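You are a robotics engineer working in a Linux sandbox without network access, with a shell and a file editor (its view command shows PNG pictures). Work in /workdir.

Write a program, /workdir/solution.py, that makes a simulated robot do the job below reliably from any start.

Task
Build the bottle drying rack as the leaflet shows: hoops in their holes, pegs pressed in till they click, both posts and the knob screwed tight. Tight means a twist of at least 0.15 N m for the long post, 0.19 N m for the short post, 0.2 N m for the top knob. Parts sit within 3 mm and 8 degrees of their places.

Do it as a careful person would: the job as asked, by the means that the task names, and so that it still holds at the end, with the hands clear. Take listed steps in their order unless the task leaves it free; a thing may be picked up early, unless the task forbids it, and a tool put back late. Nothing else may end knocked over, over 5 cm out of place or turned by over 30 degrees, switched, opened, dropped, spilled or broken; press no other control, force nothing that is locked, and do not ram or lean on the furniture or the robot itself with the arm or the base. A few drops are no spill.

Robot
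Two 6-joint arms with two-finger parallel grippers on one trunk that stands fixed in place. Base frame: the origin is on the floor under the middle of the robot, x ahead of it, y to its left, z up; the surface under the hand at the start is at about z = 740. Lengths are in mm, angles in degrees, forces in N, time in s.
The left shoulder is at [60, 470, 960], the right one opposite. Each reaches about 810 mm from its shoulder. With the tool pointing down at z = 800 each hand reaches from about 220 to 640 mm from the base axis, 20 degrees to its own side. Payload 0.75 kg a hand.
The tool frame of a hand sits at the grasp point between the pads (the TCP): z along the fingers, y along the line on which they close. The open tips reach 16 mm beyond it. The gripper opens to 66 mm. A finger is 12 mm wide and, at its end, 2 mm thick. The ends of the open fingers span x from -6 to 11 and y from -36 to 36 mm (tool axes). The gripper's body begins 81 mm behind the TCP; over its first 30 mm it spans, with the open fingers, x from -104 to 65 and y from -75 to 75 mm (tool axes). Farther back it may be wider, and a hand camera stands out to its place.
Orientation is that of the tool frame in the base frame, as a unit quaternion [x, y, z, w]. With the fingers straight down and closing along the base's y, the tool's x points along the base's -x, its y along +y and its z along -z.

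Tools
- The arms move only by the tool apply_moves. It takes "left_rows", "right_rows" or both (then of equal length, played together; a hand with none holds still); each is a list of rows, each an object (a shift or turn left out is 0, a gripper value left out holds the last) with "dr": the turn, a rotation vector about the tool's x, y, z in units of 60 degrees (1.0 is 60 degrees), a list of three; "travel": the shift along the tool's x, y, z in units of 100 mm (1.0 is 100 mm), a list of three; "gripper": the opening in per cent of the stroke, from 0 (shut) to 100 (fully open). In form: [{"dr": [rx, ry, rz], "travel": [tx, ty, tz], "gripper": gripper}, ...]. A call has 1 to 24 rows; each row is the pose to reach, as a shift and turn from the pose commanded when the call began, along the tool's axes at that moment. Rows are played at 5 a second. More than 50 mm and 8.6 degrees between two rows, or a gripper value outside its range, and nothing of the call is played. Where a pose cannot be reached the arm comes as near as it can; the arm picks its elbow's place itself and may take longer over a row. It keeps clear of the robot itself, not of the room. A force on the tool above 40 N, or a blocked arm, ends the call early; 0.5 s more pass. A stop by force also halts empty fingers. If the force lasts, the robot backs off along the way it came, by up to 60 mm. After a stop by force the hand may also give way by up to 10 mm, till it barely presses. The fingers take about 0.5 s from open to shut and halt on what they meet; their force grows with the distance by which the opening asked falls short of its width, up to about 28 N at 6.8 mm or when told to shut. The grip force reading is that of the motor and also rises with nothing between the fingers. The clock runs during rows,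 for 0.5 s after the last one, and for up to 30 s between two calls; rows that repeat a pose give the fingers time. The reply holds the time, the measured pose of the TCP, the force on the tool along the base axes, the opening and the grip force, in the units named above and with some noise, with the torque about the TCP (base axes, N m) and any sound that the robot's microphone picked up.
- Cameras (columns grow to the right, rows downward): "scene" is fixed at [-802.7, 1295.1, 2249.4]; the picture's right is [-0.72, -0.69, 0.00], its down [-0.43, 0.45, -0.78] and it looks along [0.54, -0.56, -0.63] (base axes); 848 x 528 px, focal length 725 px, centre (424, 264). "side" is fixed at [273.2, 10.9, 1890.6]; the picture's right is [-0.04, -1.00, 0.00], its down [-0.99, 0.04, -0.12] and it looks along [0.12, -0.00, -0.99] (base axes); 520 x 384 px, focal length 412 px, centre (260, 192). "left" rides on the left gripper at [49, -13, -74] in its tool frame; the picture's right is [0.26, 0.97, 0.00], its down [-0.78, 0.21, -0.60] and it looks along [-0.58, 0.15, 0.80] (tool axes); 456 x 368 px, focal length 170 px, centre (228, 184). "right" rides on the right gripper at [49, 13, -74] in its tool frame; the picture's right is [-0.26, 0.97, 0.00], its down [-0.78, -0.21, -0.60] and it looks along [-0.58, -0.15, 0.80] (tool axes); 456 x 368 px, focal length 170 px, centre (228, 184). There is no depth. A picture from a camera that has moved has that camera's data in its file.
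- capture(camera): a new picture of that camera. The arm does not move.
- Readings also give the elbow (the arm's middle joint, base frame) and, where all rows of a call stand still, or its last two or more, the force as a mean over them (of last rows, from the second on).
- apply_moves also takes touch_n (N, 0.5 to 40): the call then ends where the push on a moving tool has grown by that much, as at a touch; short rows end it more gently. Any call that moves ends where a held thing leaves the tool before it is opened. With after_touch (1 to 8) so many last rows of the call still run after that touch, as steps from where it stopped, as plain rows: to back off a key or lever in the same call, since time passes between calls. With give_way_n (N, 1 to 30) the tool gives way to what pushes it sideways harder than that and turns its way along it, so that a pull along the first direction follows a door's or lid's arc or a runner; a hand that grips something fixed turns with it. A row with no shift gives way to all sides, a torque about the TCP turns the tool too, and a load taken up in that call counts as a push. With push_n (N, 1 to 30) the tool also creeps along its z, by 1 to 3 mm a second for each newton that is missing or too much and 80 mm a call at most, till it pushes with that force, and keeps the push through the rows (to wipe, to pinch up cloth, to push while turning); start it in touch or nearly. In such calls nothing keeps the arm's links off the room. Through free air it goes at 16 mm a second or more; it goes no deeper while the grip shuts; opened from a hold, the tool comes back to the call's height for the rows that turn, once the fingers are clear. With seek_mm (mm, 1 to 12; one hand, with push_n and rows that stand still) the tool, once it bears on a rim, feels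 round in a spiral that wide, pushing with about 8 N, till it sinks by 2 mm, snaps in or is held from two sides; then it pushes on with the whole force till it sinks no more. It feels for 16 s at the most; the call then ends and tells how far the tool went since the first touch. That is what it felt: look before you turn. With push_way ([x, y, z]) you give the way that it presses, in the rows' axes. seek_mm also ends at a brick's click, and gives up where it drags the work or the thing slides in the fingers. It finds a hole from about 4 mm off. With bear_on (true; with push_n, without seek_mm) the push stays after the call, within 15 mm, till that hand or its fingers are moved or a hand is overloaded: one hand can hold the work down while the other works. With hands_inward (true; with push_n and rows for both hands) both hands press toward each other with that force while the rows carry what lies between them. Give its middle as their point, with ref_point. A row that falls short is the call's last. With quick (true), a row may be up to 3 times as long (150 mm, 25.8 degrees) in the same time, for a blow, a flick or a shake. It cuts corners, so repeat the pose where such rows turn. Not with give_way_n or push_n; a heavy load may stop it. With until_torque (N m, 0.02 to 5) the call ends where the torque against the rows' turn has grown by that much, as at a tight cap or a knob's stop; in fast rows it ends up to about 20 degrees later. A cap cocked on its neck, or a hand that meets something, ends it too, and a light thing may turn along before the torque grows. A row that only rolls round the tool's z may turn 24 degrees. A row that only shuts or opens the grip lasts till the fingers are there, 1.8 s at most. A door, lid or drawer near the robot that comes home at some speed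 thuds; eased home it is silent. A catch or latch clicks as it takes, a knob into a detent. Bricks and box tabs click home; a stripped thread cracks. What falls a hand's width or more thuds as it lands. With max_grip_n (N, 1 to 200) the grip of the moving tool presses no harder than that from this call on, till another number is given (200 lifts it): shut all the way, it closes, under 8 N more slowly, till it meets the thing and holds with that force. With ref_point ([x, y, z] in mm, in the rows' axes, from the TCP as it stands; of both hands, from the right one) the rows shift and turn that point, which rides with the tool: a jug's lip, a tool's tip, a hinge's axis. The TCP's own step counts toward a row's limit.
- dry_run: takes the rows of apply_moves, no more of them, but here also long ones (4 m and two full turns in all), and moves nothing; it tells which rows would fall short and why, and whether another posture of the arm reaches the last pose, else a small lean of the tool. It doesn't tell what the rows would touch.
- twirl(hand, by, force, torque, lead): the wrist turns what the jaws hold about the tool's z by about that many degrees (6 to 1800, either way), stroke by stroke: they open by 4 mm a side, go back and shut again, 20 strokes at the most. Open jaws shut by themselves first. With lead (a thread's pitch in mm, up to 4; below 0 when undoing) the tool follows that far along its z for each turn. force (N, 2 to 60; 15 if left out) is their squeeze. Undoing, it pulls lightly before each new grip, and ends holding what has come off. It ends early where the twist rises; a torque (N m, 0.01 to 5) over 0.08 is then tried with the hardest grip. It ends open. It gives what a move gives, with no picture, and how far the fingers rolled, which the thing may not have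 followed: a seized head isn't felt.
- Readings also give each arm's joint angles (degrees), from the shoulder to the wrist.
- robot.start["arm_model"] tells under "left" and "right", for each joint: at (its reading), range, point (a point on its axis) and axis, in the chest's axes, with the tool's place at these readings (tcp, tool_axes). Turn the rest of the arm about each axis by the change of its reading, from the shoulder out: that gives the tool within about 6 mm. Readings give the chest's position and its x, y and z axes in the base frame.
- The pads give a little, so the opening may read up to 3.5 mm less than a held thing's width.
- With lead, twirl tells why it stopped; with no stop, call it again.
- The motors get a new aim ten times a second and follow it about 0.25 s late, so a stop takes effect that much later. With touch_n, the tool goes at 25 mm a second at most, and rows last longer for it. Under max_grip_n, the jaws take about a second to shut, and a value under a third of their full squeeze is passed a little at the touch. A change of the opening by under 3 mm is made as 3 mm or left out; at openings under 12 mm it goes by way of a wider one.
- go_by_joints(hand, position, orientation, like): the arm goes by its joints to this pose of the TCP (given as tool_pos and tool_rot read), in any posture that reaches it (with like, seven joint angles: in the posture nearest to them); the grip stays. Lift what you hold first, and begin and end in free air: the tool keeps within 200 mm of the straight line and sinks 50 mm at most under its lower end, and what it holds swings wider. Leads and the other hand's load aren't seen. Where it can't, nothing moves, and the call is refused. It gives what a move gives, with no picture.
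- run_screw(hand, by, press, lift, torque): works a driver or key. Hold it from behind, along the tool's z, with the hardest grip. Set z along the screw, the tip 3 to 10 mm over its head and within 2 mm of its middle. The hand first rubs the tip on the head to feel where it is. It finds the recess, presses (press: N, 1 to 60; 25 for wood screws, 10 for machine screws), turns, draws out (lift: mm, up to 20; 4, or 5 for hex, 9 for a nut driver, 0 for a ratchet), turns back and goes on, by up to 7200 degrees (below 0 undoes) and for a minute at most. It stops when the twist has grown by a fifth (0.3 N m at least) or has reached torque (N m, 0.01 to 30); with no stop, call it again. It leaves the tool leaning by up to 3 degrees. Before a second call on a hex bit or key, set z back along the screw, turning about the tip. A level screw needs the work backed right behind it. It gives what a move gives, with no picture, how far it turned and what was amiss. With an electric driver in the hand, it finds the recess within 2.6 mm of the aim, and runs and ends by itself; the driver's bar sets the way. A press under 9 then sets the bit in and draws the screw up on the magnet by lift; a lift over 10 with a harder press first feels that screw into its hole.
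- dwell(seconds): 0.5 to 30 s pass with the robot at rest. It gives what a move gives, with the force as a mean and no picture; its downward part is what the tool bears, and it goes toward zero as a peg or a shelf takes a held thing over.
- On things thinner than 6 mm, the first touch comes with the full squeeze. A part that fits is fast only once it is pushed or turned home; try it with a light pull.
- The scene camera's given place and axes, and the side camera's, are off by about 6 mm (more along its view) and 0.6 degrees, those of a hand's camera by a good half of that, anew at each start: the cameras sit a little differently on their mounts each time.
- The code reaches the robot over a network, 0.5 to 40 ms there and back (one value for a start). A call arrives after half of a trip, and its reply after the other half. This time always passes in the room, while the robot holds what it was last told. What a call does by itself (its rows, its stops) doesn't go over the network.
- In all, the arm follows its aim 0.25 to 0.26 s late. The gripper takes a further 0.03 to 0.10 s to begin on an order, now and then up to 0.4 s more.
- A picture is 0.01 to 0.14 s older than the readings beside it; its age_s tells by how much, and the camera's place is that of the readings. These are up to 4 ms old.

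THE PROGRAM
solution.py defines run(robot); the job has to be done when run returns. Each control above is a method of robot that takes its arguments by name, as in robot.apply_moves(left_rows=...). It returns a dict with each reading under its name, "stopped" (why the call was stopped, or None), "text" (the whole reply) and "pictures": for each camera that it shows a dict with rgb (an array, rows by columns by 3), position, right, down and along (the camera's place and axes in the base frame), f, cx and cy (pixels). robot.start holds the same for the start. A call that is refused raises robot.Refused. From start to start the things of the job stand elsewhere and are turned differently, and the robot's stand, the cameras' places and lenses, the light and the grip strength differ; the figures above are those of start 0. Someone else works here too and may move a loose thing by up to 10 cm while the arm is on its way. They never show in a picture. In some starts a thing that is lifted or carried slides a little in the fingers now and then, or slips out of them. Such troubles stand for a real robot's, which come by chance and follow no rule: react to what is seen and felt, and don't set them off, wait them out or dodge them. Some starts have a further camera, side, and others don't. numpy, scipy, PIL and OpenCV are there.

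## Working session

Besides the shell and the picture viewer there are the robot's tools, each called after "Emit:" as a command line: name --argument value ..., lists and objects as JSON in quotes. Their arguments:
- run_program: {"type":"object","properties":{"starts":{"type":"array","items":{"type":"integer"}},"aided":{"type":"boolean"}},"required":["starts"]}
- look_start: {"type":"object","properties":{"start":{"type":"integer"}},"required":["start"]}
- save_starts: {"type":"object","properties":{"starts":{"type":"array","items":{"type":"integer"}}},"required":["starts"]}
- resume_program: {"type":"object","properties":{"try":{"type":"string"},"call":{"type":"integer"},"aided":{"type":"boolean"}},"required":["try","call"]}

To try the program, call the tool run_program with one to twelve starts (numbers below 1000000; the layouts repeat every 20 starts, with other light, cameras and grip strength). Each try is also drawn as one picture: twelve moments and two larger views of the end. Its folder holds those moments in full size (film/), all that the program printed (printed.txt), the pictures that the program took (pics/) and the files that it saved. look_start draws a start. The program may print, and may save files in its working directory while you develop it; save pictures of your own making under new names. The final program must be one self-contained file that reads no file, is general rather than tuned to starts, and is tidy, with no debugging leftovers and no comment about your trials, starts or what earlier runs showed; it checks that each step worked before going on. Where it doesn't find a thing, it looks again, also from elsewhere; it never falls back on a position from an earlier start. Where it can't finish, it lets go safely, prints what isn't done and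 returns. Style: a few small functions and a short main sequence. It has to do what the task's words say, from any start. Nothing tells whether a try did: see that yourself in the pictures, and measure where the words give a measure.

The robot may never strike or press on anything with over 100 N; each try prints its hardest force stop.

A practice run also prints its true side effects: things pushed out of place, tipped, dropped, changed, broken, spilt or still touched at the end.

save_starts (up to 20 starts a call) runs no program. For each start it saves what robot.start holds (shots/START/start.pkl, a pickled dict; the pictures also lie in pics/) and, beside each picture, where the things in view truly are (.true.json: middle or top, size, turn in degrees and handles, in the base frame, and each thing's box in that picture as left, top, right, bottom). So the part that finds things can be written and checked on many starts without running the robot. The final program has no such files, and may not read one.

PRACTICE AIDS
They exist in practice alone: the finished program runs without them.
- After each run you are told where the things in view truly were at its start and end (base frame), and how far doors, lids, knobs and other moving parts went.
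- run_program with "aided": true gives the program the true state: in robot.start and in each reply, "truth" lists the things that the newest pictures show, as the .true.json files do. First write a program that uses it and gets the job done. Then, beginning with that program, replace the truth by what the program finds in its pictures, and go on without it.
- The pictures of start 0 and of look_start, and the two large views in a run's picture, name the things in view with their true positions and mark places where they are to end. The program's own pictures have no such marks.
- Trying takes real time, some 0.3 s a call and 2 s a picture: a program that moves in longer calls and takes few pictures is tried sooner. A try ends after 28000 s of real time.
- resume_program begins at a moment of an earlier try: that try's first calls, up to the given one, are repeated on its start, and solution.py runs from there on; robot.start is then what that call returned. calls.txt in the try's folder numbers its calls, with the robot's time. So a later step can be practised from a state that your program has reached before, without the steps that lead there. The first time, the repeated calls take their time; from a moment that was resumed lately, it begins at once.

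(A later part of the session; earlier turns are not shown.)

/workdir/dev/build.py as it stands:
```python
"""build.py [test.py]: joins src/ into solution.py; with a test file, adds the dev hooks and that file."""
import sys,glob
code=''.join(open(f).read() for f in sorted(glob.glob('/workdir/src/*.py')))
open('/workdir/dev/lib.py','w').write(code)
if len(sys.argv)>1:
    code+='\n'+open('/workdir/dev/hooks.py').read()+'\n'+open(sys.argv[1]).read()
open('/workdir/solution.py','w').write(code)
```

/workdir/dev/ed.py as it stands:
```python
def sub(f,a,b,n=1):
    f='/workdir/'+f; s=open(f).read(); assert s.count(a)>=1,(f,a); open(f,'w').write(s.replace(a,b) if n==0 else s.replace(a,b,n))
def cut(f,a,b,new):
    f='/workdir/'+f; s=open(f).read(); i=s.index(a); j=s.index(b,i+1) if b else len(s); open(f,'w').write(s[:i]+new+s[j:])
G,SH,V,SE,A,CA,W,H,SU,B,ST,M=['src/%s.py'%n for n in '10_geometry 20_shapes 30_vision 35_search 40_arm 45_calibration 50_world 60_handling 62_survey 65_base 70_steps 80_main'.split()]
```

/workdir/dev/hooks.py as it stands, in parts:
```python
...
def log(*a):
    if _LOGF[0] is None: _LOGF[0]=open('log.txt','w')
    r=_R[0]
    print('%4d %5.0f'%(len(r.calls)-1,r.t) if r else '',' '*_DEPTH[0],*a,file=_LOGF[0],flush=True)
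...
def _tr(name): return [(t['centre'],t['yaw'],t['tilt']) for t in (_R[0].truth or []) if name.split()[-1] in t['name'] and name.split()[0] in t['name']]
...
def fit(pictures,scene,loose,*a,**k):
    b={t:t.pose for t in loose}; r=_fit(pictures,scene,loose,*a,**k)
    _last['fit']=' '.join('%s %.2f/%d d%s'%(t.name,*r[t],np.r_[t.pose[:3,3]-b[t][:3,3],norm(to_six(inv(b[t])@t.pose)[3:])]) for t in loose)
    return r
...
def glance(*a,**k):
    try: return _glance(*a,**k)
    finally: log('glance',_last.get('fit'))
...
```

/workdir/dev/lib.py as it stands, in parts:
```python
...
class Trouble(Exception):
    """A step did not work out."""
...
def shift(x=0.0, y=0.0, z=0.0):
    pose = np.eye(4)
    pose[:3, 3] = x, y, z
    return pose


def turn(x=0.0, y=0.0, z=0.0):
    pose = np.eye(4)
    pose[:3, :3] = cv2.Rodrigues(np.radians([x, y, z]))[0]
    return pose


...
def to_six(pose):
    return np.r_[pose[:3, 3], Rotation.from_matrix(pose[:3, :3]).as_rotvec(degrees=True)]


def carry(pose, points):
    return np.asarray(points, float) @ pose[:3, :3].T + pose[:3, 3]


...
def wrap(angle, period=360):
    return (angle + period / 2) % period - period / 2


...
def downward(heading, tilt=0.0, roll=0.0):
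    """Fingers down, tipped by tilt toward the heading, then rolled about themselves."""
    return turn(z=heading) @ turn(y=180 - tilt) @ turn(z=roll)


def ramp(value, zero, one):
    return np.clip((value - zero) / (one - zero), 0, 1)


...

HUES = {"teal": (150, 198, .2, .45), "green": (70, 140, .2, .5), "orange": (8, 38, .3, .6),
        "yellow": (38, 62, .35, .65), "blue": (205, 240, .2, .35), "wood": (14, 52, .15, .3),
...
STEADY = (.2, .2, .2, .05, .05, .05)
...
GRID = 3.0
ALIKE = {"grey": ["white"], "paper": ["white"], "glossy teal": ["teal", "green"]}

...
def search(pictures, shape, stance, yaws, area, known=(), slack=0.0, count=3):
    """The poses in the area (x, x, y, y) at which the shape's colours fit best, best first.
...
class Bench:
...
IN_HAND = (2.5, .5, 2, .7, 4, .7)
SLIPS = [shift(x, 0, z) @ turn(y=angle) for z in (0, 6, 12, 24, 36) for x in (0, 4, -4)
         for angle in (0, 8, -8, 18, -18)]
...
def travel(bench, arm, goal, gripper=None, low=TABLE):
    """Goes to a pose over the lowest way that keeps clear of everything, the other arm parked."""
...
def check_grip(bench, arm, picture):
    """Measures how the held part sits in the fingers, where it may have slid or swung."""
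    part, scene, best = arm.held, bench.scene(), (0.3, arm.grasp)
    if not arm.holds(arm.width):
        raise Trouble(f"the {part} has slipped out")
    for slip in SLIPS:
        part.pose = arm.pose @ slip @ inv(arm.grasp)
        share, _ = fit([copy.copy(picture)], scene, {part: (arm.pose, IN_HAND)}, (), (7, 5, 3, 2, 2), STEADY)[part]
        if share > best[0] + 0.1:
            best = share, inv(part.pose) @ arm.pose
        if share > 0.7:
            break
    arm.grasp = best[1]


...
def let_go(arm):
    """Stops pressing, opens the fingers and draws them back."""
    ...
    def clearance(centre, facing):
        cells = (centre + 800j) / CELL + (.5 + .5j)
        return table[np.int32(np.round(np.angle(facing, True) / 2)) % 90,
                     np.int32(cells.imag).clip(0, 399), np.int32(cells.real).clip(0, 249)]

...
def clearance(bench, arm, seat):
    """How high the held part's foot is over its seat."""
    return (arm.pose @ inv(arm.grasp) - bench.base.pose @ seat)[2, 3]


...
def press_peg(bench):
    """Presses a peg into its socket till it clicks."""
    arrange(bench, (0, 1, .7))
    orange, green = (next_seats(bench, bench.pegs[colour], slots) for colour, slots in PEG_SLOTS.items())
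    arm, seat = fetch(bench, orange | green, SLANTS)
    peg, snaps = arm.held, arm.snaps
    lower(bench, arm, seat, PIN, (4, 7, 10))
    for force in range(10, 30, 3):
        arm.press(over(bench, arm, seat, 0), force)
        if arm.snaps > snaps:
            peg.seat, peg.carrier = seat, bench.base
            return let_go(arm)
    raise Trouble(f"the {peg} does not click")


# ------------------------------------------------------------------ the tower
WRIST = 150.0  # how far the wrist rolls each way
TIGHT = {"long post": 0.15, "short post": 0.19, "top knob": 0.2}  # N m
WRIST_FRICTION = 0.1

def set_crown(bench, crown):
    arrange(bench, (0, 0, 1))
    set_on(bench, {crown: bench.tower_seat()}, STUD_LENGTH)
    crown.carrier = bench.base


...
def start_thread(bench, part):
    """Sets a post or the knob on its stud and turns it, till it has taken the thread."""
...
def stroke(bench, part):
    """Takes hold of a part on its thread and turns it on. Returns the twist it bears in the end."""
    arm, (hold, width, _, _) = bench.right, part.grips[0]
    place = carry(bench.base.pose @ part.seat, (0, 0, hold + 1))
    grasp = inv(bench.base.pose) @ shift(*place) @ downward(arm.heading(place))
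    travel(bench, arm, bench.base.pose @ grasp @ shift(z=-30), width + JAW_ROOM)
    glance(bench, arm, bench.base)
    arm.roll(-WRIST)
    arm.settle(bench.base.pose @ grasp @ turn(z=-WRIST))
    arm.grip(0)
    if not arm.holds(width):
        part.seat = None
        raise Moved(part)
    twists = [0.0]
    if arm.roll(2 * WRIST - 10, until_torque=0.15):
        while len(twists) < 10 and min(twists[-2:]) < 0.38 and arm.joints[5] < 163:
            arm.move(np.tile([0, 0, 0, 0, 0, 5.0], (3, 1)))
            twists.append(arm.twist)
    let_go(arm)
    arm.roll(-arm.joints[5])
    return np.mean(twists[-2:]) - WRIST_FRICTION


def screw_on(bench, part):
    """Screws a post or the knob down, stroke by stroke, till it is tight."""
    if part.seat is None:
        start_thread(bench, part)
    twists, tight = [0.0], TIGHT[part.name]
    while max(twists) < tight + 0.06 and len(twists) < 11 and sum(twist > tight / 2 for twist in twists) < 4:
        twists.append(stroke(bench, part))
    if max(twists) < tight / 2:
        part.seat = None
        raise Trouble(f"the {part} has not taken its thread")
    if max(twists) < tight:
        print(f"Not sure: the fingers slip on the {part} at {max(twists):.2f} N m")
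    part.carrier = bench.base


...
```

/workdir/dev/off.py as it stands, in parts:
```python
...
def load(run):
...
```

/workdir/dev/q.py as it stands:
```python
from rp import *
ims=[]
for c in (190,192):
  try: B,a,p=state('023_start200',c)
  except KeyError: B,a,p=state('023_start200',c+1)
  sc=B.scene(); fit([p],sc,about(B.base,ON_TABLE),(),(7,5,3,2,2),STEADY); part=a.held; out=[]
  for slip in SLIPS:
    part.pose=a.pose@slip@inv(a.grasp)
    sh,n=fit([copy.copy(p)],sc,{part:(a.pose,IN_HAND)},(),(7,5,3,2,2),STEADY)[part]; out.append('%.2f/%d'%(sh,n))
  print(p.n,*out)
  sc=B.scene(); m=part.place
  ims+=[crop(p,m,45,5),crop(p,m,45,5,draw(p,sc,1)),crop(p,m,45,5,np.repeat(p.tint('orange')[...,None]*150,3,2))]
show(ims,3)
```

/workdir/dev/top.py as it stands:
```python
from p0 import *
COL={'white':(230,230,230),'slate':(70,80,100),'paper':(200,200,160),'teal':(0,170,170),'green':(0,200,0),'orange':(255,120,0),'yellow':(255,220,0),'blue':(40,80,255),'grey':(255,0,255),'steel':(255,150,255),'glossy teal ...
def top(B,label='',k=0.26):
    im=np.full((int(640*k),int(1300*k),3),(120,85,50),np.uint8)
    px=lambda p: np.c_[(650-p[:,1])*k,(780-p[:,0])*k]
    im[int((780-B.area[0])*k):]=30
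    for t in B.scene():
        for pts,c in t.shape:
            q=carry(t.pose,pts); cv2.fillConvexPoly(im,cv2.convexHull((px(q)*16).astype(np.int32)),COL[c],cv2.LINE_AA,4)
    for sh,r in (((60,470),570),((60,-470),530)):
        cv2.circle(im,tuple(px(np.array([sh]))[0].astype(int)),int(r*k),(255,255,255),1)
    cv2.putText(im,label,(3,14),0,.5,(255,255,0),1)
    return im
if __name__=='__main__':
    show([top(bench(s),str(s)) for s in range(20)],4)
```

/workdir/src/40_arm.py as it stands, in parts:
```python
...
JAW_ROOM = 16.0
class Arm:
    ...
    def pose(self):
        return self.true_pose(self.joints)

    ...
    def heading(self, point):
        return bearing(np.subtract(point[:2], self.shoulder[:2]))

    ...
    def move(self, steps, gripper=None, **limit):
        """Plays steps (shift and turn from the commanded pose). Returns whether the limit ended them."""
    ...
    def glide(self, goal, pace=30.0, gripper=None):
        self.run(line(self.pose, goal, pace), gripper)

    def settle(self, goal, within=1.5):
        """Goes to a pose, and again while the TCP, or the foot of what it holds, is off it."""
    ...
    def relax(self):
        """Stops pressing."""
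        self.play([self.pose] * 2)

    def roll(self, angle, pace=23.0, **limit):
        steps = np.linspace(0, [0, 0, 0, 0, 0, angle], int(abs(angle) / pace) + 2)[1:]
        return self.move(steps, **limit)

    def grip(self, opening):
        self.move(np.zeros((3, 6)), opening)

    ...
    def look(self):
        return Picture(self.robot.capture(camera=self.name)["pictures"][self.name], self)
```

View /workdir/view/a.png

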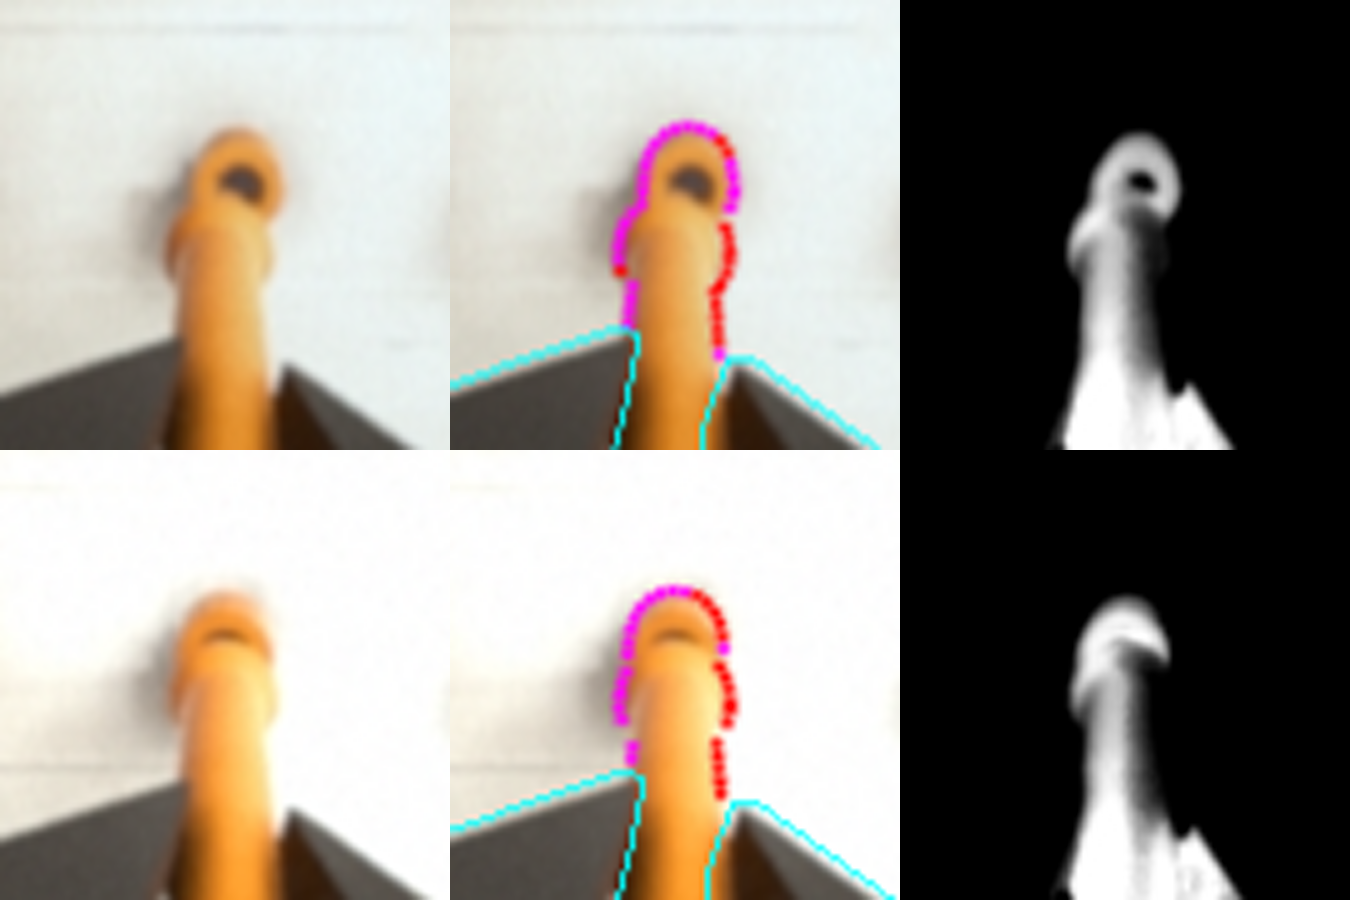

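```bash
cd /workdir; cat > dev/tq.py <<'E'
import re,glob,sys,pickle,numpy as np
for f in sorted(glob.glob(f'/workdir/runs/{sys.argv[1]}_*/log.txt')):
    C=pickle.load(open(f.replace('.txt','.pkl'),'rb')); free=[]; out=[]; cur=[]; G=[]
    for l in open(f):
        w=l.split()
        if len(w)<4: continue
        if w[2]=='screw_on' and w[3]!='->': out.append('\n      '+w[3][0]+':')
        if w[2]=='roll':
            G.append(C[int(w[0])][2]['right_gripper_force'])
            if w[5]=='False': free.append(float(re.search(r'T (\S+)',l)[1]))
        if w[2]=='move' and 'step' in l: cur.append((float(re.search(r'T (\S+)',l)[1]),float(w[-1])))
        if w[2]=='stroke' and cur: out.append('[%s |%.1f>%.1f]'%(' '.join('%.0f'%(100*t) for t,o in cur),cur[0][1],cur[-1][1])); cur=[]
    print(f.split('/')[-2],'grip %.0f'%np.median(G or [0]),'free %.3f+-%.3f'%(np.mean(free or [0]),np.std(free or [0])),*out)
    del C
E
python3 dev/tq.py 023
```

```text
023_start200 grip 30 free 0.057+-0.014 
      l: [20 23 33 30 42 35 41 53 |24.5>24.5] 
      s: [38 45 |24.5>24.5] 
      t: [29 34 39 41 |28.9>27.9]
023_start201 grip 33 free 0.069+-0.022 
      l: [22 27 32 36 54 43 |24.3>24.6] 
      s: [36 54 42 |24.3>24.6] 
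      t: [24 31 29 28 33 51 61 |30.7>30.4]
023_start202 grip 33 free 0.056+-0.022 
      l: [28 34 46 38 |24.5>24.1] 
      s: [35 36 43 50 |24.5>24.5] 
      t: [34 25 44 52 |30.4>30.4]
023_start203 grip 24 free 0.067+-0.020 
      l: [27 37 37 19 27 |24.6>24.6] [27 31 33 35 44 35 25 28 40 |24.6>24.6] 
      s: [37 34 26 26 25 |24.6>24.6] 
      s: [22 17 13 19 24 11 21 19 30 24 15 17 17 10 12 19 |21.4>17.6] [24 27 32 29 36 34 27 23 31 |24.6>24.6] [26 25 30 29 38 29 31 25 32 |24.6>24.6] [35 38 31 22 36 34 37 28 24 |24.6>24.6] [28 25 31 35 29 37 32 27 28 |24.6>24.6] 
      t: [27 31 31 36 24 10 37 25 33 |30.0>26.0] [27 30 31 33 36 25 21 22 29 |30.4>29.6] [22 30 33 28 31 13 21 39 14 |30.7>29.2] [26 27 27 32 43 29 30 15 28 |30.7>30.4]
023_start204 grip 33 free 0.063+-0.021 
      l: [30 30 43 53 |24.5>24.1] 
      s: [30 32 44 45 |24.5>24.5] 
      t: 
      t: [21 29 32 44 38 |30.3>30.3]
023_start205 grip 23 free 0.070+-0.029 
      l: [28 38 30 28 27 38 35 31 |24.5>24.8] 
      s: [26 31 32 21 23 24 |24.5>24.5] [21 25 28 28 30 32 30 25 28 |24.5>24.5] [24 22 26 27 31 32 29 24 25 |24.5>24.5] [17 25 30 28 32 31 29 25 24 |24.5>24.5] 
      t: [24 26 25 29 29 24 22 21 38 |31.1>30.4] [17 30 33 39 31 26 17 27 33 |30.8>30.4] [24 30 30 36 35 25 19 21 38 |30.8>30.4] [22 25 29 27 32 44 42 |30.4>30.4]
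023_start206 grip 31 free 0.064+-0.026 
      l: [33 39 45 |24.3>24.3] 
      s: [30 34 38 31 28 29 42 |24.3>24.3] 
      t: [19 24 23 26 31 31 29 49 37 |30.8>30.4]
023_start207 grip 25 free 0.050+-0.017 
      l: [26 28 31 42 35 29 24 37 |24.5>24.5] [26 25 28 33 38 36 29 27 33 |24.6>24.5] [28 19 30 33 36 44 36 33 33 |24.7>24.5] 
      s: [33 37 32 29 18 36 |24.5>24.5] [25 27 27 26 36 34 32 20 31 |24.5>24.4] [20 26 29 27 36 32 27 28 34 |24.5>24.4] [17 21 29 27 35 34 27 23 25 |24.5>24.4] 
      t: [24 25 23 29 32 41 42 |30.6>31.0]
023_start208 grip 29 free 0.073+-0.018 
      l: [34 31 40 36 31 24 37 40 37 |24.6>24.6] 
      s: [33 32 36 33 24 38 |24.6>24.6] [25 28 27 23 34 37 33 26 26 |24.6>24.6] [24 20 29 37 47 35 24 28 40 |24.6>24.6] [26 26 29 31 39 34 30 24 32 |24.6>24.6] 
      t: [22 32 33 24 21 25 44 44 |30.8>30.8]
023_start209 grip 33 free 0.050+-0.016 
      l: [31 49 42 |24.3>24.6] 
      s: [31 24 26 41 41 |24.6>24.3] 
      t: [27 28 35 54 37 34 30 44 45 |30.4>30.4]
```

```bash
cd /workdir; cat dev/rs.py; awk '$1>=520' runs/023_start205/log.txt | grep "screw_on\|stroke ->\|start_thread" | cut -c1-200; tail -3 runs/023_start205/calls.txt | cut -c1-200
```

```text
"""rs.py RUN CALL test.py : builds solution.py that restores the state of RUN at CALL and runs resumed(bench) of test.py"""
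import sys,pickle,base64,glob,subprocess
run,call,test=sys.argv[1],int(sys.argv[2]),sys.argv[3]
d='/workdir/runs/'+run
C=pickle.load(open(d+'/log.pkl','rb')); S=pickle.load(open(d+'/snaps.pkl','rb'))
k=max(i for i in S if i<=call); print('snapshot',k)
start={a:b for a,b in C[0][2].items() if a not in('pictures','truth','text')}
last={a:b for a,b in next(c[2] for c in C[call::-1] if 'left_tool_pos' in c[2]).items() if a not in('pictures','truth','text')}
blob=base64.b64encode(pickle.dumps((start,last,S[k]))).decode()
open('/tmp/_t.py','w').write(f'''
import base64
_start,_lastr,_s=pickle.loads(base64.b64decode("{blob}"))
def _run(robot):
    robot.start=_start
    B=Bench(robot); B.area=_s['area']
    for t,p in zip([B.base,B.leaflet,B.mat,B.insert,*B.parts],_s['poses']): t.pose=p
    for p,seat in zip(B.parts,_s['seats']):
        if seat is not None: p.seat=seat; p.carrier=p if p in B.hoops else B.base
    for a in B.arms:
        a.offsets,a.mount,a.cast,h,a.grasp=_s['arms'][a.name]; a.held=None if h is None else B.parts[h]; a.width=a.held and a.held.width(a.grasp)
        a.read(_lastr); a.command=a.joints+a.sag(a.joints)
    resumed(B)
'''+open(test).read())
subprocess.run(['python3','/workdir/dev/build.py','/tmp/_t.py'])
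 530   857   stroke -> 0.17 
 549   881   stroke -> 0.14 
 569   906   stroke -> 0.14 
 570   906  screw_on -> ([([400.0, -158.0, 906.0], 108.0, 0)], [('y', -3.0)], [([386.0, -47.0, 755.0], -104.0, 0)]) cpu4
 593   943  screw_on top knob
 619   984   start_thread -> ok 
 630  1006   stroke -> -0.10 
 640  1022   stroke -> -0.10 
 650  1039   stroke -> -0.10 
 660  1056   stroke -> -0.10 
 670  1072   stroke -> -0.10 
 689  1096   stroke -> 0.19 
 708  1120   stroke -> 0.20 
 728  1145   stroke -> 0.19 
 747  1170   stroke -> 0.33 
 748  1170  screw_on -> ([([398.0, -162.0, 951.0], 172.0, 0)], [('y', -3.0), ('b', -1.0)], [([386.0, -51.0, 755.0], -105.0, 0)]) 
751 1177.1 s apply_moves
752 1177.1 s capture
753 1181.6 s apply_moves
```

```bash
cd /workdir; awk '$1>=470 && $1<=512' runs/023_start205/log.txt | grep "screw_on\|stroke ->\|start_thread\|roll" | cut -c1-120
cat > dev/t_q.py <<'E'
def yaws(B):
    B.right.look(); b=_tr('rack base')[0]
    return 'base',b[0][:2],b[1],[(n,wrap(t[1]-b[1]),t[0][2]) for n in('long post','short post','top knob') for t in _tr(n) if t[0][2]>800]
def take(B,part,hold,q,room=JAW_ROOM):
    arm=B.right; width=part.grips[0].width
    place=carry(B.base.pose@part.seat,(0,0,hold)); grasp=inv(B.base.pose)@shift(*place)@downward(arm.heading(place))
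    travel(B,arm,B.base.pose@grasp@shift(z=-30-(part.grips[0].height+1-hold)),width+room)
    glance(B,arm,B.base); arm.roll(q); arm.settle(B.base.pose@grasp@turn(z=q)); arm.grip(0)
def leave(B,up):
    arm=B.right; arm.relax(); arm.grip(arm.opening+JAW_ROOM-3); arm.glide(arm.pose@shift(z=-up),pace=10); arm.roll(-arm.joints[5]); log('YAW',yaws(B))
def trial(B,part,hold,q,kind,room=JAW_ROOM):
    arm=B.right; take(B,part,hold,q,room); out=['hold',hold,'q',q,kind,'open',arm.opening,'G',arm.reply['right_gripper_force']]
    if kind=='steps':
        for i in range(9): arm.move(np.tile([0,0,0,0,0,5.0],(3,1))); out.append('%.0f'%(100*arm.twist))
    else:
        for tq in (.16,.2,.23,.26,.3,.35):
            q0=arm.joints[5]; s=arm.roll(24,pace=kind,until_torque=tq); out.append('%g:%s/%.0f/%.0f'%(tq,'Y' if s else 'n',arm.joints[5]-q0,100*arm.twist))
            arm.relax()
            if not s: break
    log('TRIAL',*out,'open',arm.opening,arm.force); leave(B,35+part.grips[0].height+1-hold)
def resumed(B):
    arm=B.right; post=B.posts[1]
    for i in range(3):
        if stroke(B,post)>0: break
    log('YAW',yaws(B))
    for hold,q,kind in ((48,-60,'steps'),(48,-60,2),(48,-60,8),(34,-60,'steps'),(34,-60,2),(34,-60,8),(22,-60,'steps'),(22,-60,2),(22,-60,8),(48,30,'steps')):
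        trial(B,post,hold,q,kind)
    set_crown(B,B.crowns[1]); start_thread(B,B.knob)
    for i in range(8):
        if stroke(B,B.knob)>0: break
    log('YAW',yaws(B))
    for hold,q,kind in ((30,-60,'steps'),(30,-60,2),(30,-60,8),(23,-60,'steps'),(23,-60,2),(23,-60,8),(23,30,'steps'),(30,30,'steps')):
        trial(B,B.knob,hold,q,kind,12)
    take(B,B.knob,23,60,12); out=[]
    for i in range(16): arm.move(np.tile([0,0,0,0,0,-3.0],(3,1))); out.append('%.0f'%(100*arm.twist))
    log('BACK',*out); leave(B,42)
    take(B,B.knob,23,-60,12); out=[]
    for i in range(24): arm.move(np.tile([0,0,0,0,0,3.0],(3,1))); out.append('%.0f'%(100*arm.twist))
    log('FORTH',*out); leave(B,42)
E
```

```text
 474   770   start_thread -> ok 
 481   785    roll -> 290 False q6 139 F [2.1 2.1 2. ] T 0.03 open 24.8 
 485   792   stroke -> -0.10 
 491   802    roll -> 290 False q6 139 F [-1.7 -0.3 -0.4] T 0.06 open 24.5 
 495   808   stroke -> -0.10 
 501   819    roll -> 290 True q6 138 F [-0.8  0.3 -0.2] T -0.26 open 24.5 
 511   832   stroke -> 0.13 
```

```bash
cd /workdir; python3 dev/rs.py 023_start205 495 dev/t_q.py
```

```text
snapshot 487
```

Emit:
resume_program --try "023_start205" --call 495 --aided true

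```text
start 205: the program ran to its end; ended at 1536 s after 566 calls; force stops 0; side effects: none; picture: runs/024_start205/film.png
truly, at the start (base frame, mm): rack base middle [464.0, -21.0, 755.0], turned -179.0 degrees; lid hoop middle [368.0, 347.0, 783.0], turned -103.0 degrees; lid hoop middle [352.0, 279.0, 783.0], turned -103.0 degrees; lid hoop middle [336.0, 210.0, 783.0], turned -103.0 degrees; yellow crown middle [404.0, -351.0, 761.0], turned -16.0 degrees; blue crown middle [449.0, -476.0, 761.0], turned 140.0 degrees; long green peg middle [528.0, 310.0, 817.0], turned -103.0 degrees; long green peg middle [513.0, 242.0, 817.0], turned -103.0 degrees; long green peg middle [497.0, 173.0, 817.0], turned -103.0 degrees; short orange peg middle [460.0, 326.0, 789.0], turned -103.0 degrees; short orange peg middle [444.0, 257.0, 789.0], turned -103.0 degrees; short orange peg middle [429.0, 189.0, 789.0], turned -103.0 degrees; long post middle [525.0, -345.0, 804.0], turned -90.0 degrees; short post middle [455.0, -615.0, 753.0], turned 123.0 degrees; top knob middle [610.0, -242.0, 756.0], turned -56.0 degrees; peg insert middle [420.0, 263.0, 749.0], turned -103.0 degrees
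truly, at the end (base frame, mm): rack base middle [394.0, -44.0, 755.0], turned -104.0 degrees; lid hoop middle [314.0, -168.0, 795.0], turned -105.0 degrees; lid hoop middle [324.0, -129.0, 795.0], turned -105.0 degrees; lid hoop middle [334.0, -91.0, 795.0], turned -104.0 degrees; yellow crown middle [408.0, -156.0, 868.0], turned 71.0 degrees; blue crown middle [408.0, -156.0, 937.0], turned -106.0 degrees; long green peg middle [479.0, 84.0, 829.0], turned -123.0 degrees; long green peg middle [463.0, 21.0, 829.0], turned -111.0 degrees; long green peg middle [447.0, -42.0, 829.0], turned -130.0 degrees; short orange peg middle [387.0, 107.0, 802.0], turned -135.0 degrees; short orange peg middle [371.0, 45.0, 801.0], turned -134.0 degrees; short orange peg middle [355.0, -18.0, 801.0], turned -122.0 degrees; long post middle [407.0, -156.0, 817.0], turned 15.0 degrees; short post middle [407.0, -156.0, 906.0], turned 106.0 degrees; top knob middle [407.0, -156.0, 951.0], turned 169.0 degrees; peg insert middle [419.0, 264.0, 749.0], turned -103.0 degrees
```

```bash
cd /workdir; grep "TRIAL\|YAW\|BACK\|FORTH\|stroke ->\|Trace\|TROUBLE" runs/024_start205/log.txt | cut -c12-220 | sed "s/'//g"
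```

```text
 stroke -> 0.13 
 YAW (base, [387.0, -47.0], -104.0, [(long post, 120.0, 817.0), (short post, -143.0, 906.0)])
 TRIAL hold 48 q -60 steps open 24.5 G 23.1 32 33 27 20 29 40 34 21 19 open 24.5 [2.  1.5 5.7]
 YAW (base, [387.0, -47.0], -104.0, [(long post, 120.0, 817.0), (short post, -145.0, 906.0)])
 TRIAL hold 48 q -60 2 open 24.5 G 22.9 0.16:Y/2/-33 0.2:Y/2/-28 0.23:Y/1/-30 0.26:Y/2/-25 0.3:Y/2/-27 0.35:Y/22/14 open 24.5 [-0.2 -0.2 -0.3]
 YAW (base, [386.0, -47.0], -104.0, [(long post, 119.0, 817.0), (short post, -145.0, 906.0)])
 TRIAL hold 48 q -60 8 open 24.5 G 23.0 0.16:Y/3/-31 0.2:Y/3/-29 0.23:Y/3/-24 0.26:Y/4/-32 0.3:Y/18/-24 0.35:n/22/36 open 24.5 [ 0.4 -0.5 -3.1]
 YAW (base, [386.0, -47.0], -104.0, [(long post, 119.0, 817.0), (short post, -145.0, 906.0)])
 TRIAL hold 34 q -60 steps open 24.8 G 22.7 30 30 19 27 24 30 26 41 34 open 22.0 [-4.9 -6.9 11.5]
 YAW (base, [387.0, -46.0], -104.0, [(long post, 119.0, 817.0), (short post, -146.0, 906.0)])
 TRIAL hold 34 q -60 2 open 24.5 G 23.0 0.16:Y/2/-32 0.2:Y/2/-28 0.23:Y/2/-26 0.26:Y/2/-21 0.3:Y/2/-27 0.35:n/22/38 open 24.5 [1.7 0.9 1. ]
 YAW (base, [387.0, -46.0], -104.0, [(long post, 119.0, 817.0), (short post, -146.0, 906.0)])
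 TRIAL hold 34 q -60 8 open 24.5 G 22.6 0.16:Y/4/-26 0.2:Y/4/-27 0.23:Y/3/-26 0.26:Y/5/-35 0.3:Y/15/-24 0.35:n/22/39 open 24.5 [-1.7 -0.1 -1.6]
 YAW (base, [387.0, -46.0], -104.0, [(long post, 119.0, 817.0), (short post, -146.0, 906.0)])
 TRIAL hold 22 q -60 steps open 24.8 G 22.9 27 21 14 14 18 28 29 25 25 open 25.2 [0.  0.1 0.3]
 YAW (base, [385.0, -47.0], -105.0, [(long post, 120.0, 817.0), (short post, -146.0, 906.0)])
 TRIAL hold 22 q -60 2 open 24.8 G 22.7 0.16:Y/2/-25 0.2:Y/3/-18 0.23:Y/5/-15 0.26:Y/17/-6 0.3:Y/4/2 0.35:n/23/23 open 19.9 [-1.5 -0.4  3.8]
 YAW (base, [386.0, -46.0], -105.0, [(long post, 120.0, 817.0), (short post, -147.0, 906.0)])
 TRIAL hold 22 q -60 8 open 24.1 G 23.1 0.16:Y/2/-13 0.2:Y/2/-16 0.23:n/23/11 open 24.1 [-0.5 -0.9 -2.9]
 YAW (base, [386.0, -46.0], -105.0, [(long post, 120.0, 817.0), (short post, -147.0, 906.0)])
 TRIAL hold 48 q 30 steps open 24.1 G 22.4 26 35 27 26 24 30 39 30 33 open 24.5 [ 0.7 -1.  -0.1]
 YAW (base, [384.0, -46.0], -106.0, [(long post, 120.0, 817.0), (short post, -148.0, 906.0)])
 stroke -> -0.10 
 stroke -> -0.10 
 stroke -> -0.10 
 stroke -> -0.10 
 stroke -> -0.10 
 stroke -> 0.12 
 YAW (base, [386.0, -49.0], -105.0, [(long post, 119.0, 817.0), (short post, -149.0, 906.0), (top knob, -84.0, 951.0)])
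 TRIAL hold 30 q -60 steps open 30.8 G 23.2 22 25 34 17 23 48 48 22 40 open 27.6 [-5.  -5.8  5. ]
 YAW (base, [389.0, -47.0], -105.0, [(long post, 120.0, 817.0), (short post, -149.0, 906.0), (top knob, -84.0, 951.0)])
 TRIAL hold 30 q -60 2 open 30.8 G 23.2 0.16:Y/2/-27 0.2:Y/2/-27 0.23:Y/2/-33 0.26:Y/7/-10 0.3:Y/4/-16 0.35:Y/14/1 open 30.1 [-0.2 -0.8  0.3]
 YAW (base, [389.0, -47.0], -105.0, [(long post, 120.0, 817.0), (short post, -149.0, 906.0), (top knob, -84.0, 951.0)])
 TRIAL hold 30 q -60 8 open 30.8 G 23.1 0.16:Y/3/-32 0.2:Y/4/-35 0.23:Y/3/-25 0.26:Y/2/-20 0.3:Y/4/-25 0.35:Y/14/-31 open 29.0 [-1.5 -1.5  0.4]
 YAW (base, [390.0, -46.0], -105.0, [(long post, 120.0, 817.0), (short post, -148.0, 906.0), (top knob, -83.0, 951.0)])
 TRIAL hold 23 q -60 steps open 29.7 G 22.5 38 43 43 39 51 39 54 41 66 open 28.7 [-4.5 -6.4  7.6]
 YAW (base, [392.0, -44.0], -105.0, [(long post, 120.0, 817.0), (short post, -149.0, 906.0), (top knob, -85.0, 951.0)])
 TRIAL hold 23 q -60 2 open 29.7 G 22.6 0.16:Y/2/-22 0.2:Y/2/-34 0.23:Y/2/-33 0.26:Y/1/-26 0.3:Y/1/-19 0.35:Y/1/-8 open 29.7 [ 0.3 -0.3  0.2]
 YAW (base, [392.0, -45.0], -105.0, [(long post, 120.0, 817.0), (short post, -149.0, 906.0), (top knob, -85.0, 951.0)])
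 TRIAL hold 23 q -60 8 open 29.7 G 23.1 0.16:Y/3/-31 0.2:Y/4/-18 0.23:Y/1/-15 0.26:Y/2/-15 0.3:Y/3/-20 0.35:Y/15/-34 open 28.7 [-1.4 -1.3 -0.4]
 YAW (base, [393.0, -43.0], -105.0, [(long post, 121.0, 817.0), (short post, -148.0, 906.0), (top knob, -84.0, 951.0)])
 TRIAL hold 23 q 30 steps open 30.8 G 22.9 27 22 18 29 35 30 29 43 27 open 29.4 [-1.4  0.6  5.2]
 YAW (base, [393.0, -43.0], -105.0, [(long post, 120.0, 817.0), (short post, -149.0, 906.0), (top knob, -85.0, 951.0)])
 TRIAL hold 30 q 30 steps open 31.1 G 22.6 22 25 30 26 25 25 33 20 16 open 30.4 [-2.2 -1.7  2.7]
 YAW (base, [393.0, -43.0], -105.0, [(long post, 120.0, 817.0), (short post, -149.0, 906.0), (top knob, -85.0, 951.0)])
 BACK -27 -31 -27 -26 -25 -17 -18 -14 -13 -11 -9 -7 -11 -7 -5 -5
 YAW (base, [393.0, -44.0], -105.0, [(long post, 164.0, 817.0), (short post, -104.0, 906.0), (top knob, -40.0, 951.0)])
 FORTH 3 5 7 5 6 6 11 18 19 22 23 29 28 30 33 41 40 41 22 52 39 50 38 42
 YAW (base, [394.0, -44.0], -104.0, [(long post, 119.0, 817.0), (short post, -150.0, 906.0), (top knob, -87.0, 951.0)])
```

```bash
cd /workdir
cat > dev/e.py <<'E'
from ed import *
sub(V,'"orange": (8, 38, .3, .6)','"orange": (8, 46, .3, .6)')
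sub(SE,'"paper": ["white"], ','"paper": ["white"], "orange": ["yellow"], ')
cut(H,"    for slip in SLIPS:","    arm.grasp = best[1]",'''    for slip in SLIPS:
        part.pose = arm.pose @ slip @ inv(arm.grasp)
        share, length = fit([copy.copy(picture)], scene, {part: (arm.pose, IN_HAND)}, (), (7, 5, 3, 2, 2), STEADY)[part]
        merit = share * ramp(length, 0, 24) - norm(to_six(slip)) / 120
        if merit > best[0] + 0.1:
            best = merit, inv(part.pose) @ arm.pose
        if merit > 0.7:
            break
''')
sub(ST,'''            return let_go(arm)
    raise Trouble(f"the {peg} does not click")''','''            return let_go(arm)
        if clearance(bench, arm, seat) < -7:
            break
    raise Trouble(f"the {peg} does not click")''')
sub(ST,"WRIST_FRICTION = 0.1","WRIST_FRICTION = 0.07")
cut(ST,"    twists = [0.0]\n    if arm.roll","def screw_on",'''    twists, held = [], arm.opening
    if arm.roll(2 * WRIST - 10, until_torque=0.15):
        for _ in range(8):
            arm.move(np.tile([0, 0, 0, 0, 0, 5.0], (3, 1)))
            twists.append(arm.twist - WRIST_FRICTION)
            if sum(twists[-2:]) > 0.66 or arm.joints[5] > 163 or arm.opening < held - 2:
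                break
    let_go(arm)
    arm.roll(-arm.joints[5])
    return np.mean(twists[-3:] or 0.0)


''')
cut(ST,"    twists, tight = [0.0]","    if max(twists) < tight / 2:",'''    twists, tight = [0.0], TIGHT[part.name]
    for _ in range(11):
        twists.append(stroke(bench, part))
        firm = sum(twist > tight / 2 for twist in twists)
        if max(twists) > tight + (0.02 if firm > 1 else 0.07) or firm == 4:
            break
''')
E
(cd dev; python3 e.py); python3 dev/build.py dev/t0.py; python3 dev/q.py 2>&1 | cut -c1-200; python3 dev/w7.py
```

```text
191 0.94/32 0.61/36 0.90/30 0.44/45 0.56/27 0.94/31 0.57/35 0.94/31 0.50/42 0.58/24 0.94/32 0.97/30 0.52/29 0.47/38 0.58/26 1.00/30 0.62/37 0.97/29 0.48/46 0.56/25 0.84/31 0.38/37 0.79/29 0.29/52 0.36
193 0.76/29 0.81/31 0.62/26 0.30/53 0.58/26 0.85/27 0.72/32 0.64/25 0.30/54 0.58/26 0.76/29 0.80/30 0.60/25 0.31/49 0.59/27 0.78/27 0.86/29 0.54/26 0.55/38 0.48/21 0.71/28 0.87/30 0.39/23 0.22/50 0.42
022_start45 | 254 | wood | [39.5 50.  57. ] | old 0.89/72 [ 0.5 -1.   0.2]
022_start45 | 315 | wood | [38.5 50.  54.8] | old 0.95/85 [ 0.3 -0.7  3.2]
022_start45 | 350 | wood | [41.1 50.8 56.4] | old 0.90/78 [ 0.6 -0.2  1.4]
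022_start45 | 385 | wood | [44.1 53.  58.1] | old 0.91/68 [-0.7  2.9  1.2]
022_start49 | 271 | wood | [42.  53.5 81.1] | old 0.94/47 [-1.2  0.1  0.3]
022_start49 | 314 | wood | [38.6 52.6 74.6] | old 0.98/94 [-1.4  0.9  2.2]
022_start49 | 323 | wood | [38.5 54.6 58.2] | old 1.00/61 [ 0.1  0.4 -2.7]
022_start49 | 330 | wood | [47.9 52.3 55.3] | old 0.96/99 [-2.2  0.3  1.3]
021_start27 | 341 | wood | [33.6 41.4 64.3] | old 0.84/100 [-3.6 -1.9  2.3]
022_start47 | 355 | wood | [45.9 53.2 61.1] | old 0.98/50 [-1.3  0.1  0.7]
```

```bash
cd /workdir; for f in runs/023_*/log.txt; do echo $f $(tail -12 $f | grep misfit | sed -E "s/.*(None|'mid [-0-9.]+'\)), '([0-9.\/]+)', (.*)\)/\1 \2 \3/"); done | cut -c10-200; grep -h "misfit -> ('.*crown" runs/023_*/log.txt | sed -E "s/.*\(array\(\[(.*)\]\), 'mid.*'\), '(.*)', \[(.*)/\1 \2 \3/" | cut -c1-90
```

```text
start200/log.txt 'mid 0.1') 0.76/83 [0, 0, 0] 'mid 0.1') 0.77/71 [0, 0, 0] 'mid 0.4') 0.76/67 [0, 0, 0]
start201/log.txt 'mid 0.1') 0.77/65 [0, 0, 0] 'mid 0.4') 0.77/73 [0, 0, 0] 'mid 0.1') 0.80/84 [0, 0, 0]
start202/log.txt 'mid 0.4') 0.81/73 [0, 0, 0] 'mid 0.6') 0.83/81 [0, 0, 0] 'mid 0.1') 0.72/71 [0, 0, 0]
start203/log.txt 'mid 0.3') 0.88/80 [0, 0, 0] 'mid 0.2') 0.80/66 [0, 0, 0] 'mid 0.2') 0.71/69 [0, 0, 0]
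start204/log.txt 'mid 0.1') 0.81/86 [0, 0, 0] 'mid 0.3') 0.75/73 [0, 0, 0] 'mid 0.2') 0.75/73 [0, 0, 0]
start205/log.txt 'mid 0.0') 0.79/81 [0, 0, 0] 'mid 0.1') 0.75/73 [0, 0, 0] 'mid 0.3') 0.80/86 [0, 0, 0]
start206/log.txt 'mid 0.0') 0.81/72 [0, 0, 0] 'mid 0.0') 0.82/83 [0, 0, 0] 'mid 0.3') 0.85/71 [0, 0, 0]
start207/log.txt 'mid 0.9') 0.64/80 [0, 0, 0] 'mid 0.3') 0.62/77 [0, 0, 0] 'mid -0.1') 0.68/66 [0, 0, 0]
start208/log.txt 'mid 0.0') 0.87/83 [0, 0, 0] 'mid 0.1') 0.86/64 [0, 0, 0] 'mid -0.0') 0.74/68 [0, 0, 0]
start209/log.txt 'mid -0.2') 0.84/76 [0, 0, 0] 'mid 0.1') 0.88/66 [0, 0, 0] 'mid 0.3') 0.79/80 [0, 0, 0]
 0.6, -0.6, -0.4, -0.8,  0.3,  0.1 0.94/241 ('y', 0.0)]) 
-0.2, -0.3,  0.2,  0.4,  0.4, -0.  0.93/181 ('y', 0.0), ('b', 0.0)]) 
-0.5,  0.6, -1.5,  0.2,  0.2, -0.2 0.96/234 ('y', 0.0)]) 
 0.7, -0. , -1.8, -0. ,  0.7, -0.2 0.88/179 ('y', 0.0), ('b', 0.0)]) 
 0.1, -0.2, -1.8, -1.5,  0.1,  0.1 0.96/246 ('y', 0.0)]) 
 0.3,  0.5, -1.8, -0.6,  0.4,  0.1 0.95/185 ('y', -1.0), ('b', 0.0)]) 
-0.2,  0.1,  0.4, -0.3, -0.5, -0.6 0.94/233 ('y', 0.0)]) 
-0.3, -1. , -0.4,  0.3,  0.4, -0.1 0.93/169 ('y', -3.0), ('b', 0.0)]) 
 0.1, -0.5, -0.3, -0.2,  0.1, -0.1 0.94/241 ('y', 0.0)]) 
-0.3, -0.3,  0.6,  0.2,  0.9, -0.1 0.95/187 ('y', -1.0), ('b', 0.0)]) 
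-0.1, -0.6, -0.8,  0.5,  0.3, -0.  0.91/227 ('y', 0.0)]) 
-0. , -0.3, -0.4,  0.1,  0.7,  0.1 0.95/180 ('y', -3.0), ('b', 0.0)]) 
 0.3,  0.3,  0.3, -0.3,  0.3, -0.1 0.94/251 ('y', 0.0)]) 
-0. , -0.3,  0.2, -0.2,  0.4, -0.1 0.95/188 ('y', -1.0), ('b', 0.0)]) 
 0.3,  0.4, -1.7, -1.2,  0.2, -0.1 0.88/248 ('y', -1.0)]) 
 1.2, -0.4, -1.2, -0.3,  0.7,  0.4 0.90/184 ('y', -3.0), ('b', 0.0)]) 
 0.2, -0.6, -0.3,  0.2, -0. ,  0.1 0.92/208 ('y', 0.0)]) 
-1.3, -0.3, -0.6,  0.2,  0.4, -0.  0.94/166 ('y', -2.0), ('b', 0.0)]) 
-0.5,  0.1, -0.4,  0.6,  0.5,  0.1 0.93/240 ('y', 0.0)]) 
-0.1,  0.3, -0.9,  0. ,  0.5, -0.1 0.91/183 ('y', -1.0), ('b', 0.0)]) 
```

View /workdir/runs/023_start203/film.png

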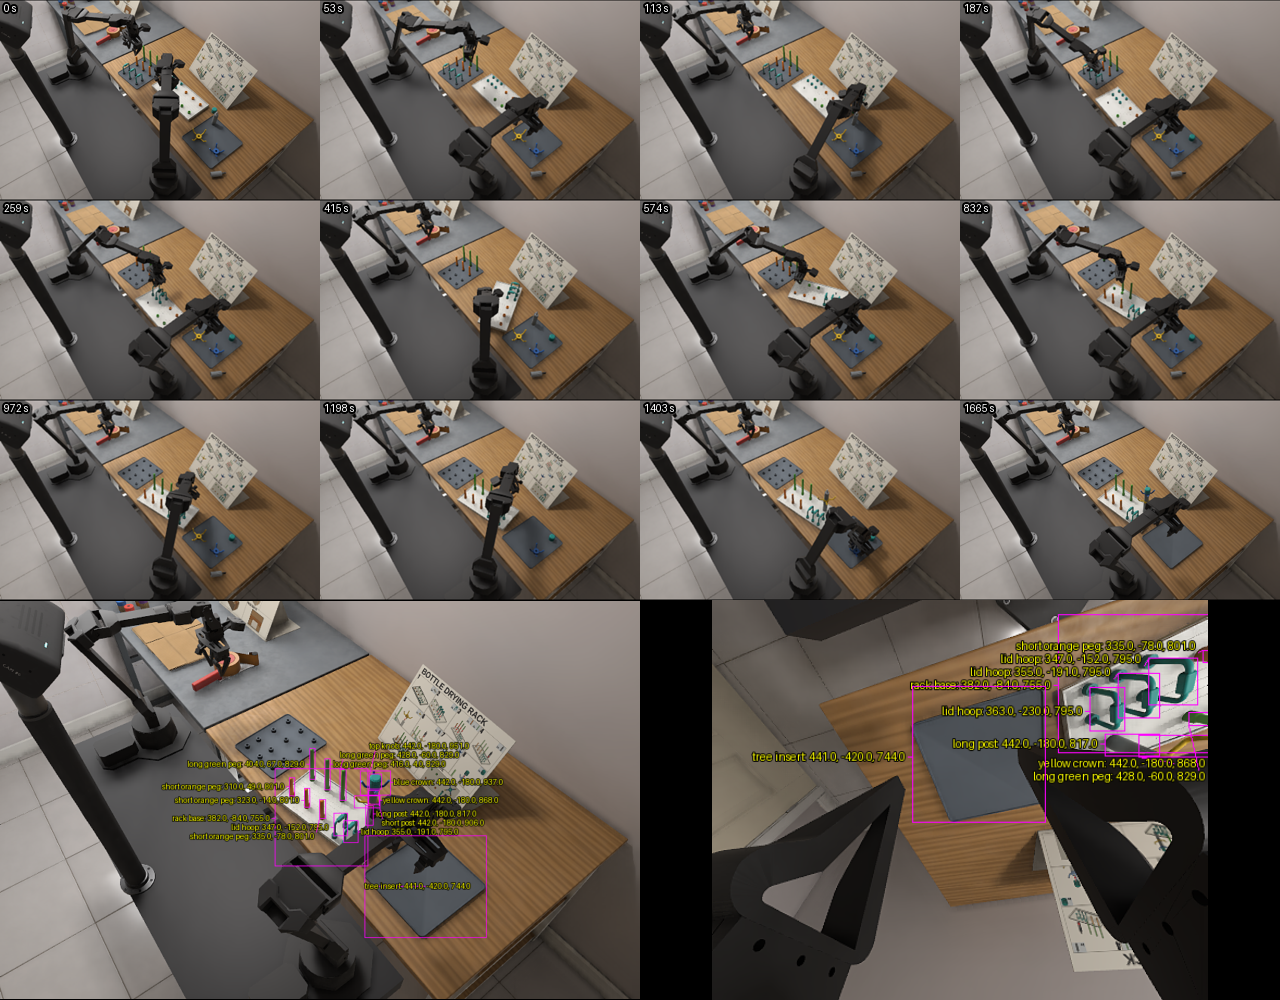

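```bash
cd /workdir; cat dev/p0.py; cat dev/p3.py
```

```text
from ds import *
def bench(s):
    f=f'/workdir/dev/cache/start{s}.pkl'
    if not os.path.exists(f):
        C=pickle.load(open(f'/workdir/runs/{runname(s)}log.pkl','rb')); st={k:v for k,v in C[-1][2].items() if k!='pictures'}; pickle.dump({**{k:v for k,v in C[0][2].items() if k!='pictures'},**st},open(f,'wb'))
    class R: start=pickle.load(open(f,'rb'))
    B=Bench(R); cal,poses,B.area=pickle.load(open(f'/workdir/dev/cache/cal{s}.pkl','rb'))
    for a,c in zip((B.left,B.right),cal): a.offsets,a.mount,a.cast=c
    for t,p in zip((B.base,B.leaflet,B.mat,B.insert),poses): t.pose=p
    for p,q in zip(B.parts,pickle.load(open(f'/workdir/dev/cache/parts{s}.pkl','rb'))): p.pose=q
    return B
if __name__=='__main__':
  for s in range(20):
    B=bench(s); pts=np.concatenate([carry(t.pose,t.skin) for t in (B.mat,B.insert,B.leaflet)]); pts=pts[pts[:,2]<770][::3]; ob=pts[:,0]+1j*pts[:,1]; ob=ob[abs(ob.imag)<420]
    X,Y,W=np.meshgrid(np.arange(280,600,10),np.arange(-140,200,10),np.arange(-270,-30,6)); c=(X+1j*Y).ravel(); u=np.exp(1j*np.radians(W.ravel()))
    SL,SR=60+470j,60-470j
    pg=np.max([abs(c+u*complex(*p)-SL)-(660 if k=='orange' else 650) for k in PEG_SLOTS for p in PEG_SLOTS[k]],0)
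    hp=np.max([np.minimum(abs(c+u*(complex(*p)+85j)-SL),abs(c+u*(complex(*p)-85j)-SL))-575 for p in HOOP_SLOTS],0)
    sd=abs(c+u*complex(*STUD)-SR)-530
    edge=np.min([(c+u*complex(a*180,b*90)).real for a in(-1,1) for b in(-1,1)],0)-B.area[0]
    out=''
    for name,cost in (('all',np.max([pg,hp,sd*2],0)),('h+p',np.maximum(pg,hp)),('p+t',np.maximum(pg,sd*2))):
        for i in np.argsort(cost+1e3*(edge<5)):
            l=(ob-c[i])/u[i]
            if np.maximum(abs(l.real)-180,abs(l.imag)-90).min()>10: break
        out+=' | %s %4.0f (%d,%d,%d) sd%4.0f'%(name,cost[i],c[i].real,c[i].imag,np.angle(u[i],1),sd[i])
    print('%2d'%s,xyw(B.base.pose)[[0,1,3]].round(),out)
"""dry run of the planner with a random lying peg/hoop: p3.py seed n"""
from top import *
import lib
def fake_pick(b,a,p,g):
    a.held,a.grasp=p,g; OUT.append('%s%s%.0f/%d'%(a.name[0].upper(),p.name[0],180-lean(g),carry(g,(0,0,10))[2])+'s'*int(abs(g[1,3])>20)) if p is LOST else None
def fake_put(b,a,pose):
    a.held.pose=pose; OUT.append('>%s'%('up' if lean(pose)<5 else 'LY')) if a.held is LOST else None; a.held=None
def fake_drag(b,a,g,m):
    c,u=pulled(flat(b.base.place),flat(b.base.pose[:,0]),flat(carry(g,(3,0,12))),m); b.base.pose=shift(c.real,c.imag,740)@turn(z=np.angle(u,1))
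lib.pick,lib.put_down,lib.drag=fake_pick,fake_put,fake_drag
lib.travel=lambda *a,**k:None
def drop(B,p,seat):
    a=p.place[:2]; b=(B.base.pose@seat)[:2,3]
    for _ in range(999):
        c=a+(b-a)*rng.uniform(0,.7)+rng.normal(0,45,2); z=B.ground(np.r_[c,0])
        pose=shift(*c,z+p.rest+.5)@turn(z=rng.uniform(0,360))@shift(-p.middle[2])@turn(y=90); pts=carry(pose,p.skin)
        if pts[:,0].min()>B.area[0] and B.obstacles(p,over=z).query(pts)[0].min()>2.5 and min(B.ground(q) for q in pts[::40])>z-10 and max(B.ground(q) for q in pts[::40])<z+6: p.pose=pose; return 'z%d'%(z-740)
def step(B,seats,n,k):
    global LOST
    arrange(B,n)
    if k==K:
        LOST=max((p for p in seats()),key=lambda p:(-p.middle[2],norm(p.place-B.left.shoulder))); OUT.append(drop(B,LOST,seats()[LOST])+' %s %s'%(LOST.name[0],np.r_[carry(LOST.pose,LOST.middle)[:2],bearing(LOST.pose[:,2])].round()))
    a,seat=fetch(B,seats(),SLANTS); p=a.held; a.held=None; p.seat=seat
ims=[]
for seed in range(int(sys.argv[1]),int(sys.argv[1])+int(sys.argv[2])):
    rng=np.random.default_rng(seed); s=seed%20; K=rng.integers(9); LOST=None
    f=f'cache/arr{s}.pkl'; B=bench(s); B.insert.pose=B.insert.pose@turn(z=180*(B.insert.pose[1,0]>0)); OUT=[]; t0=time.time(); k=0
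    if not os.path.exists(f): arrange(B,(1,.25,.25)); pickle.dump([t.pose for t in (B.base,*B.parts)],open(f,'wb'))
    for t,p in zip((B.base,*B.parts),pickle.load(open(f,'rb'))): t.pose=p
    try:
        for k in range(9):
            if LOST is None or LOST.seat is None:
                if k<3: step(B,lambda:next_seats(B,B.hoops,HOOP_SLOTS),(1,.25,.25),k)
                else: step(B,lambda:next_seats(B,B.pegs['orange'],PEG_SLOTS['orange'])|next_seats(B,B.pegs['green'],PEG_SLOTS['green']),(0,1,.7),k)
    except Trouble as e: OUT.append('TROUBLE '+str(e)[:14]); ims.append(top(B,str(seed),.4))
    print('%2d k%d'%(seed,K),' '.join(OUT),'%ds'%(time.time()-t0),flush=True)
if ims: show(ims,3,'p%s'%sys.argv[1])
```

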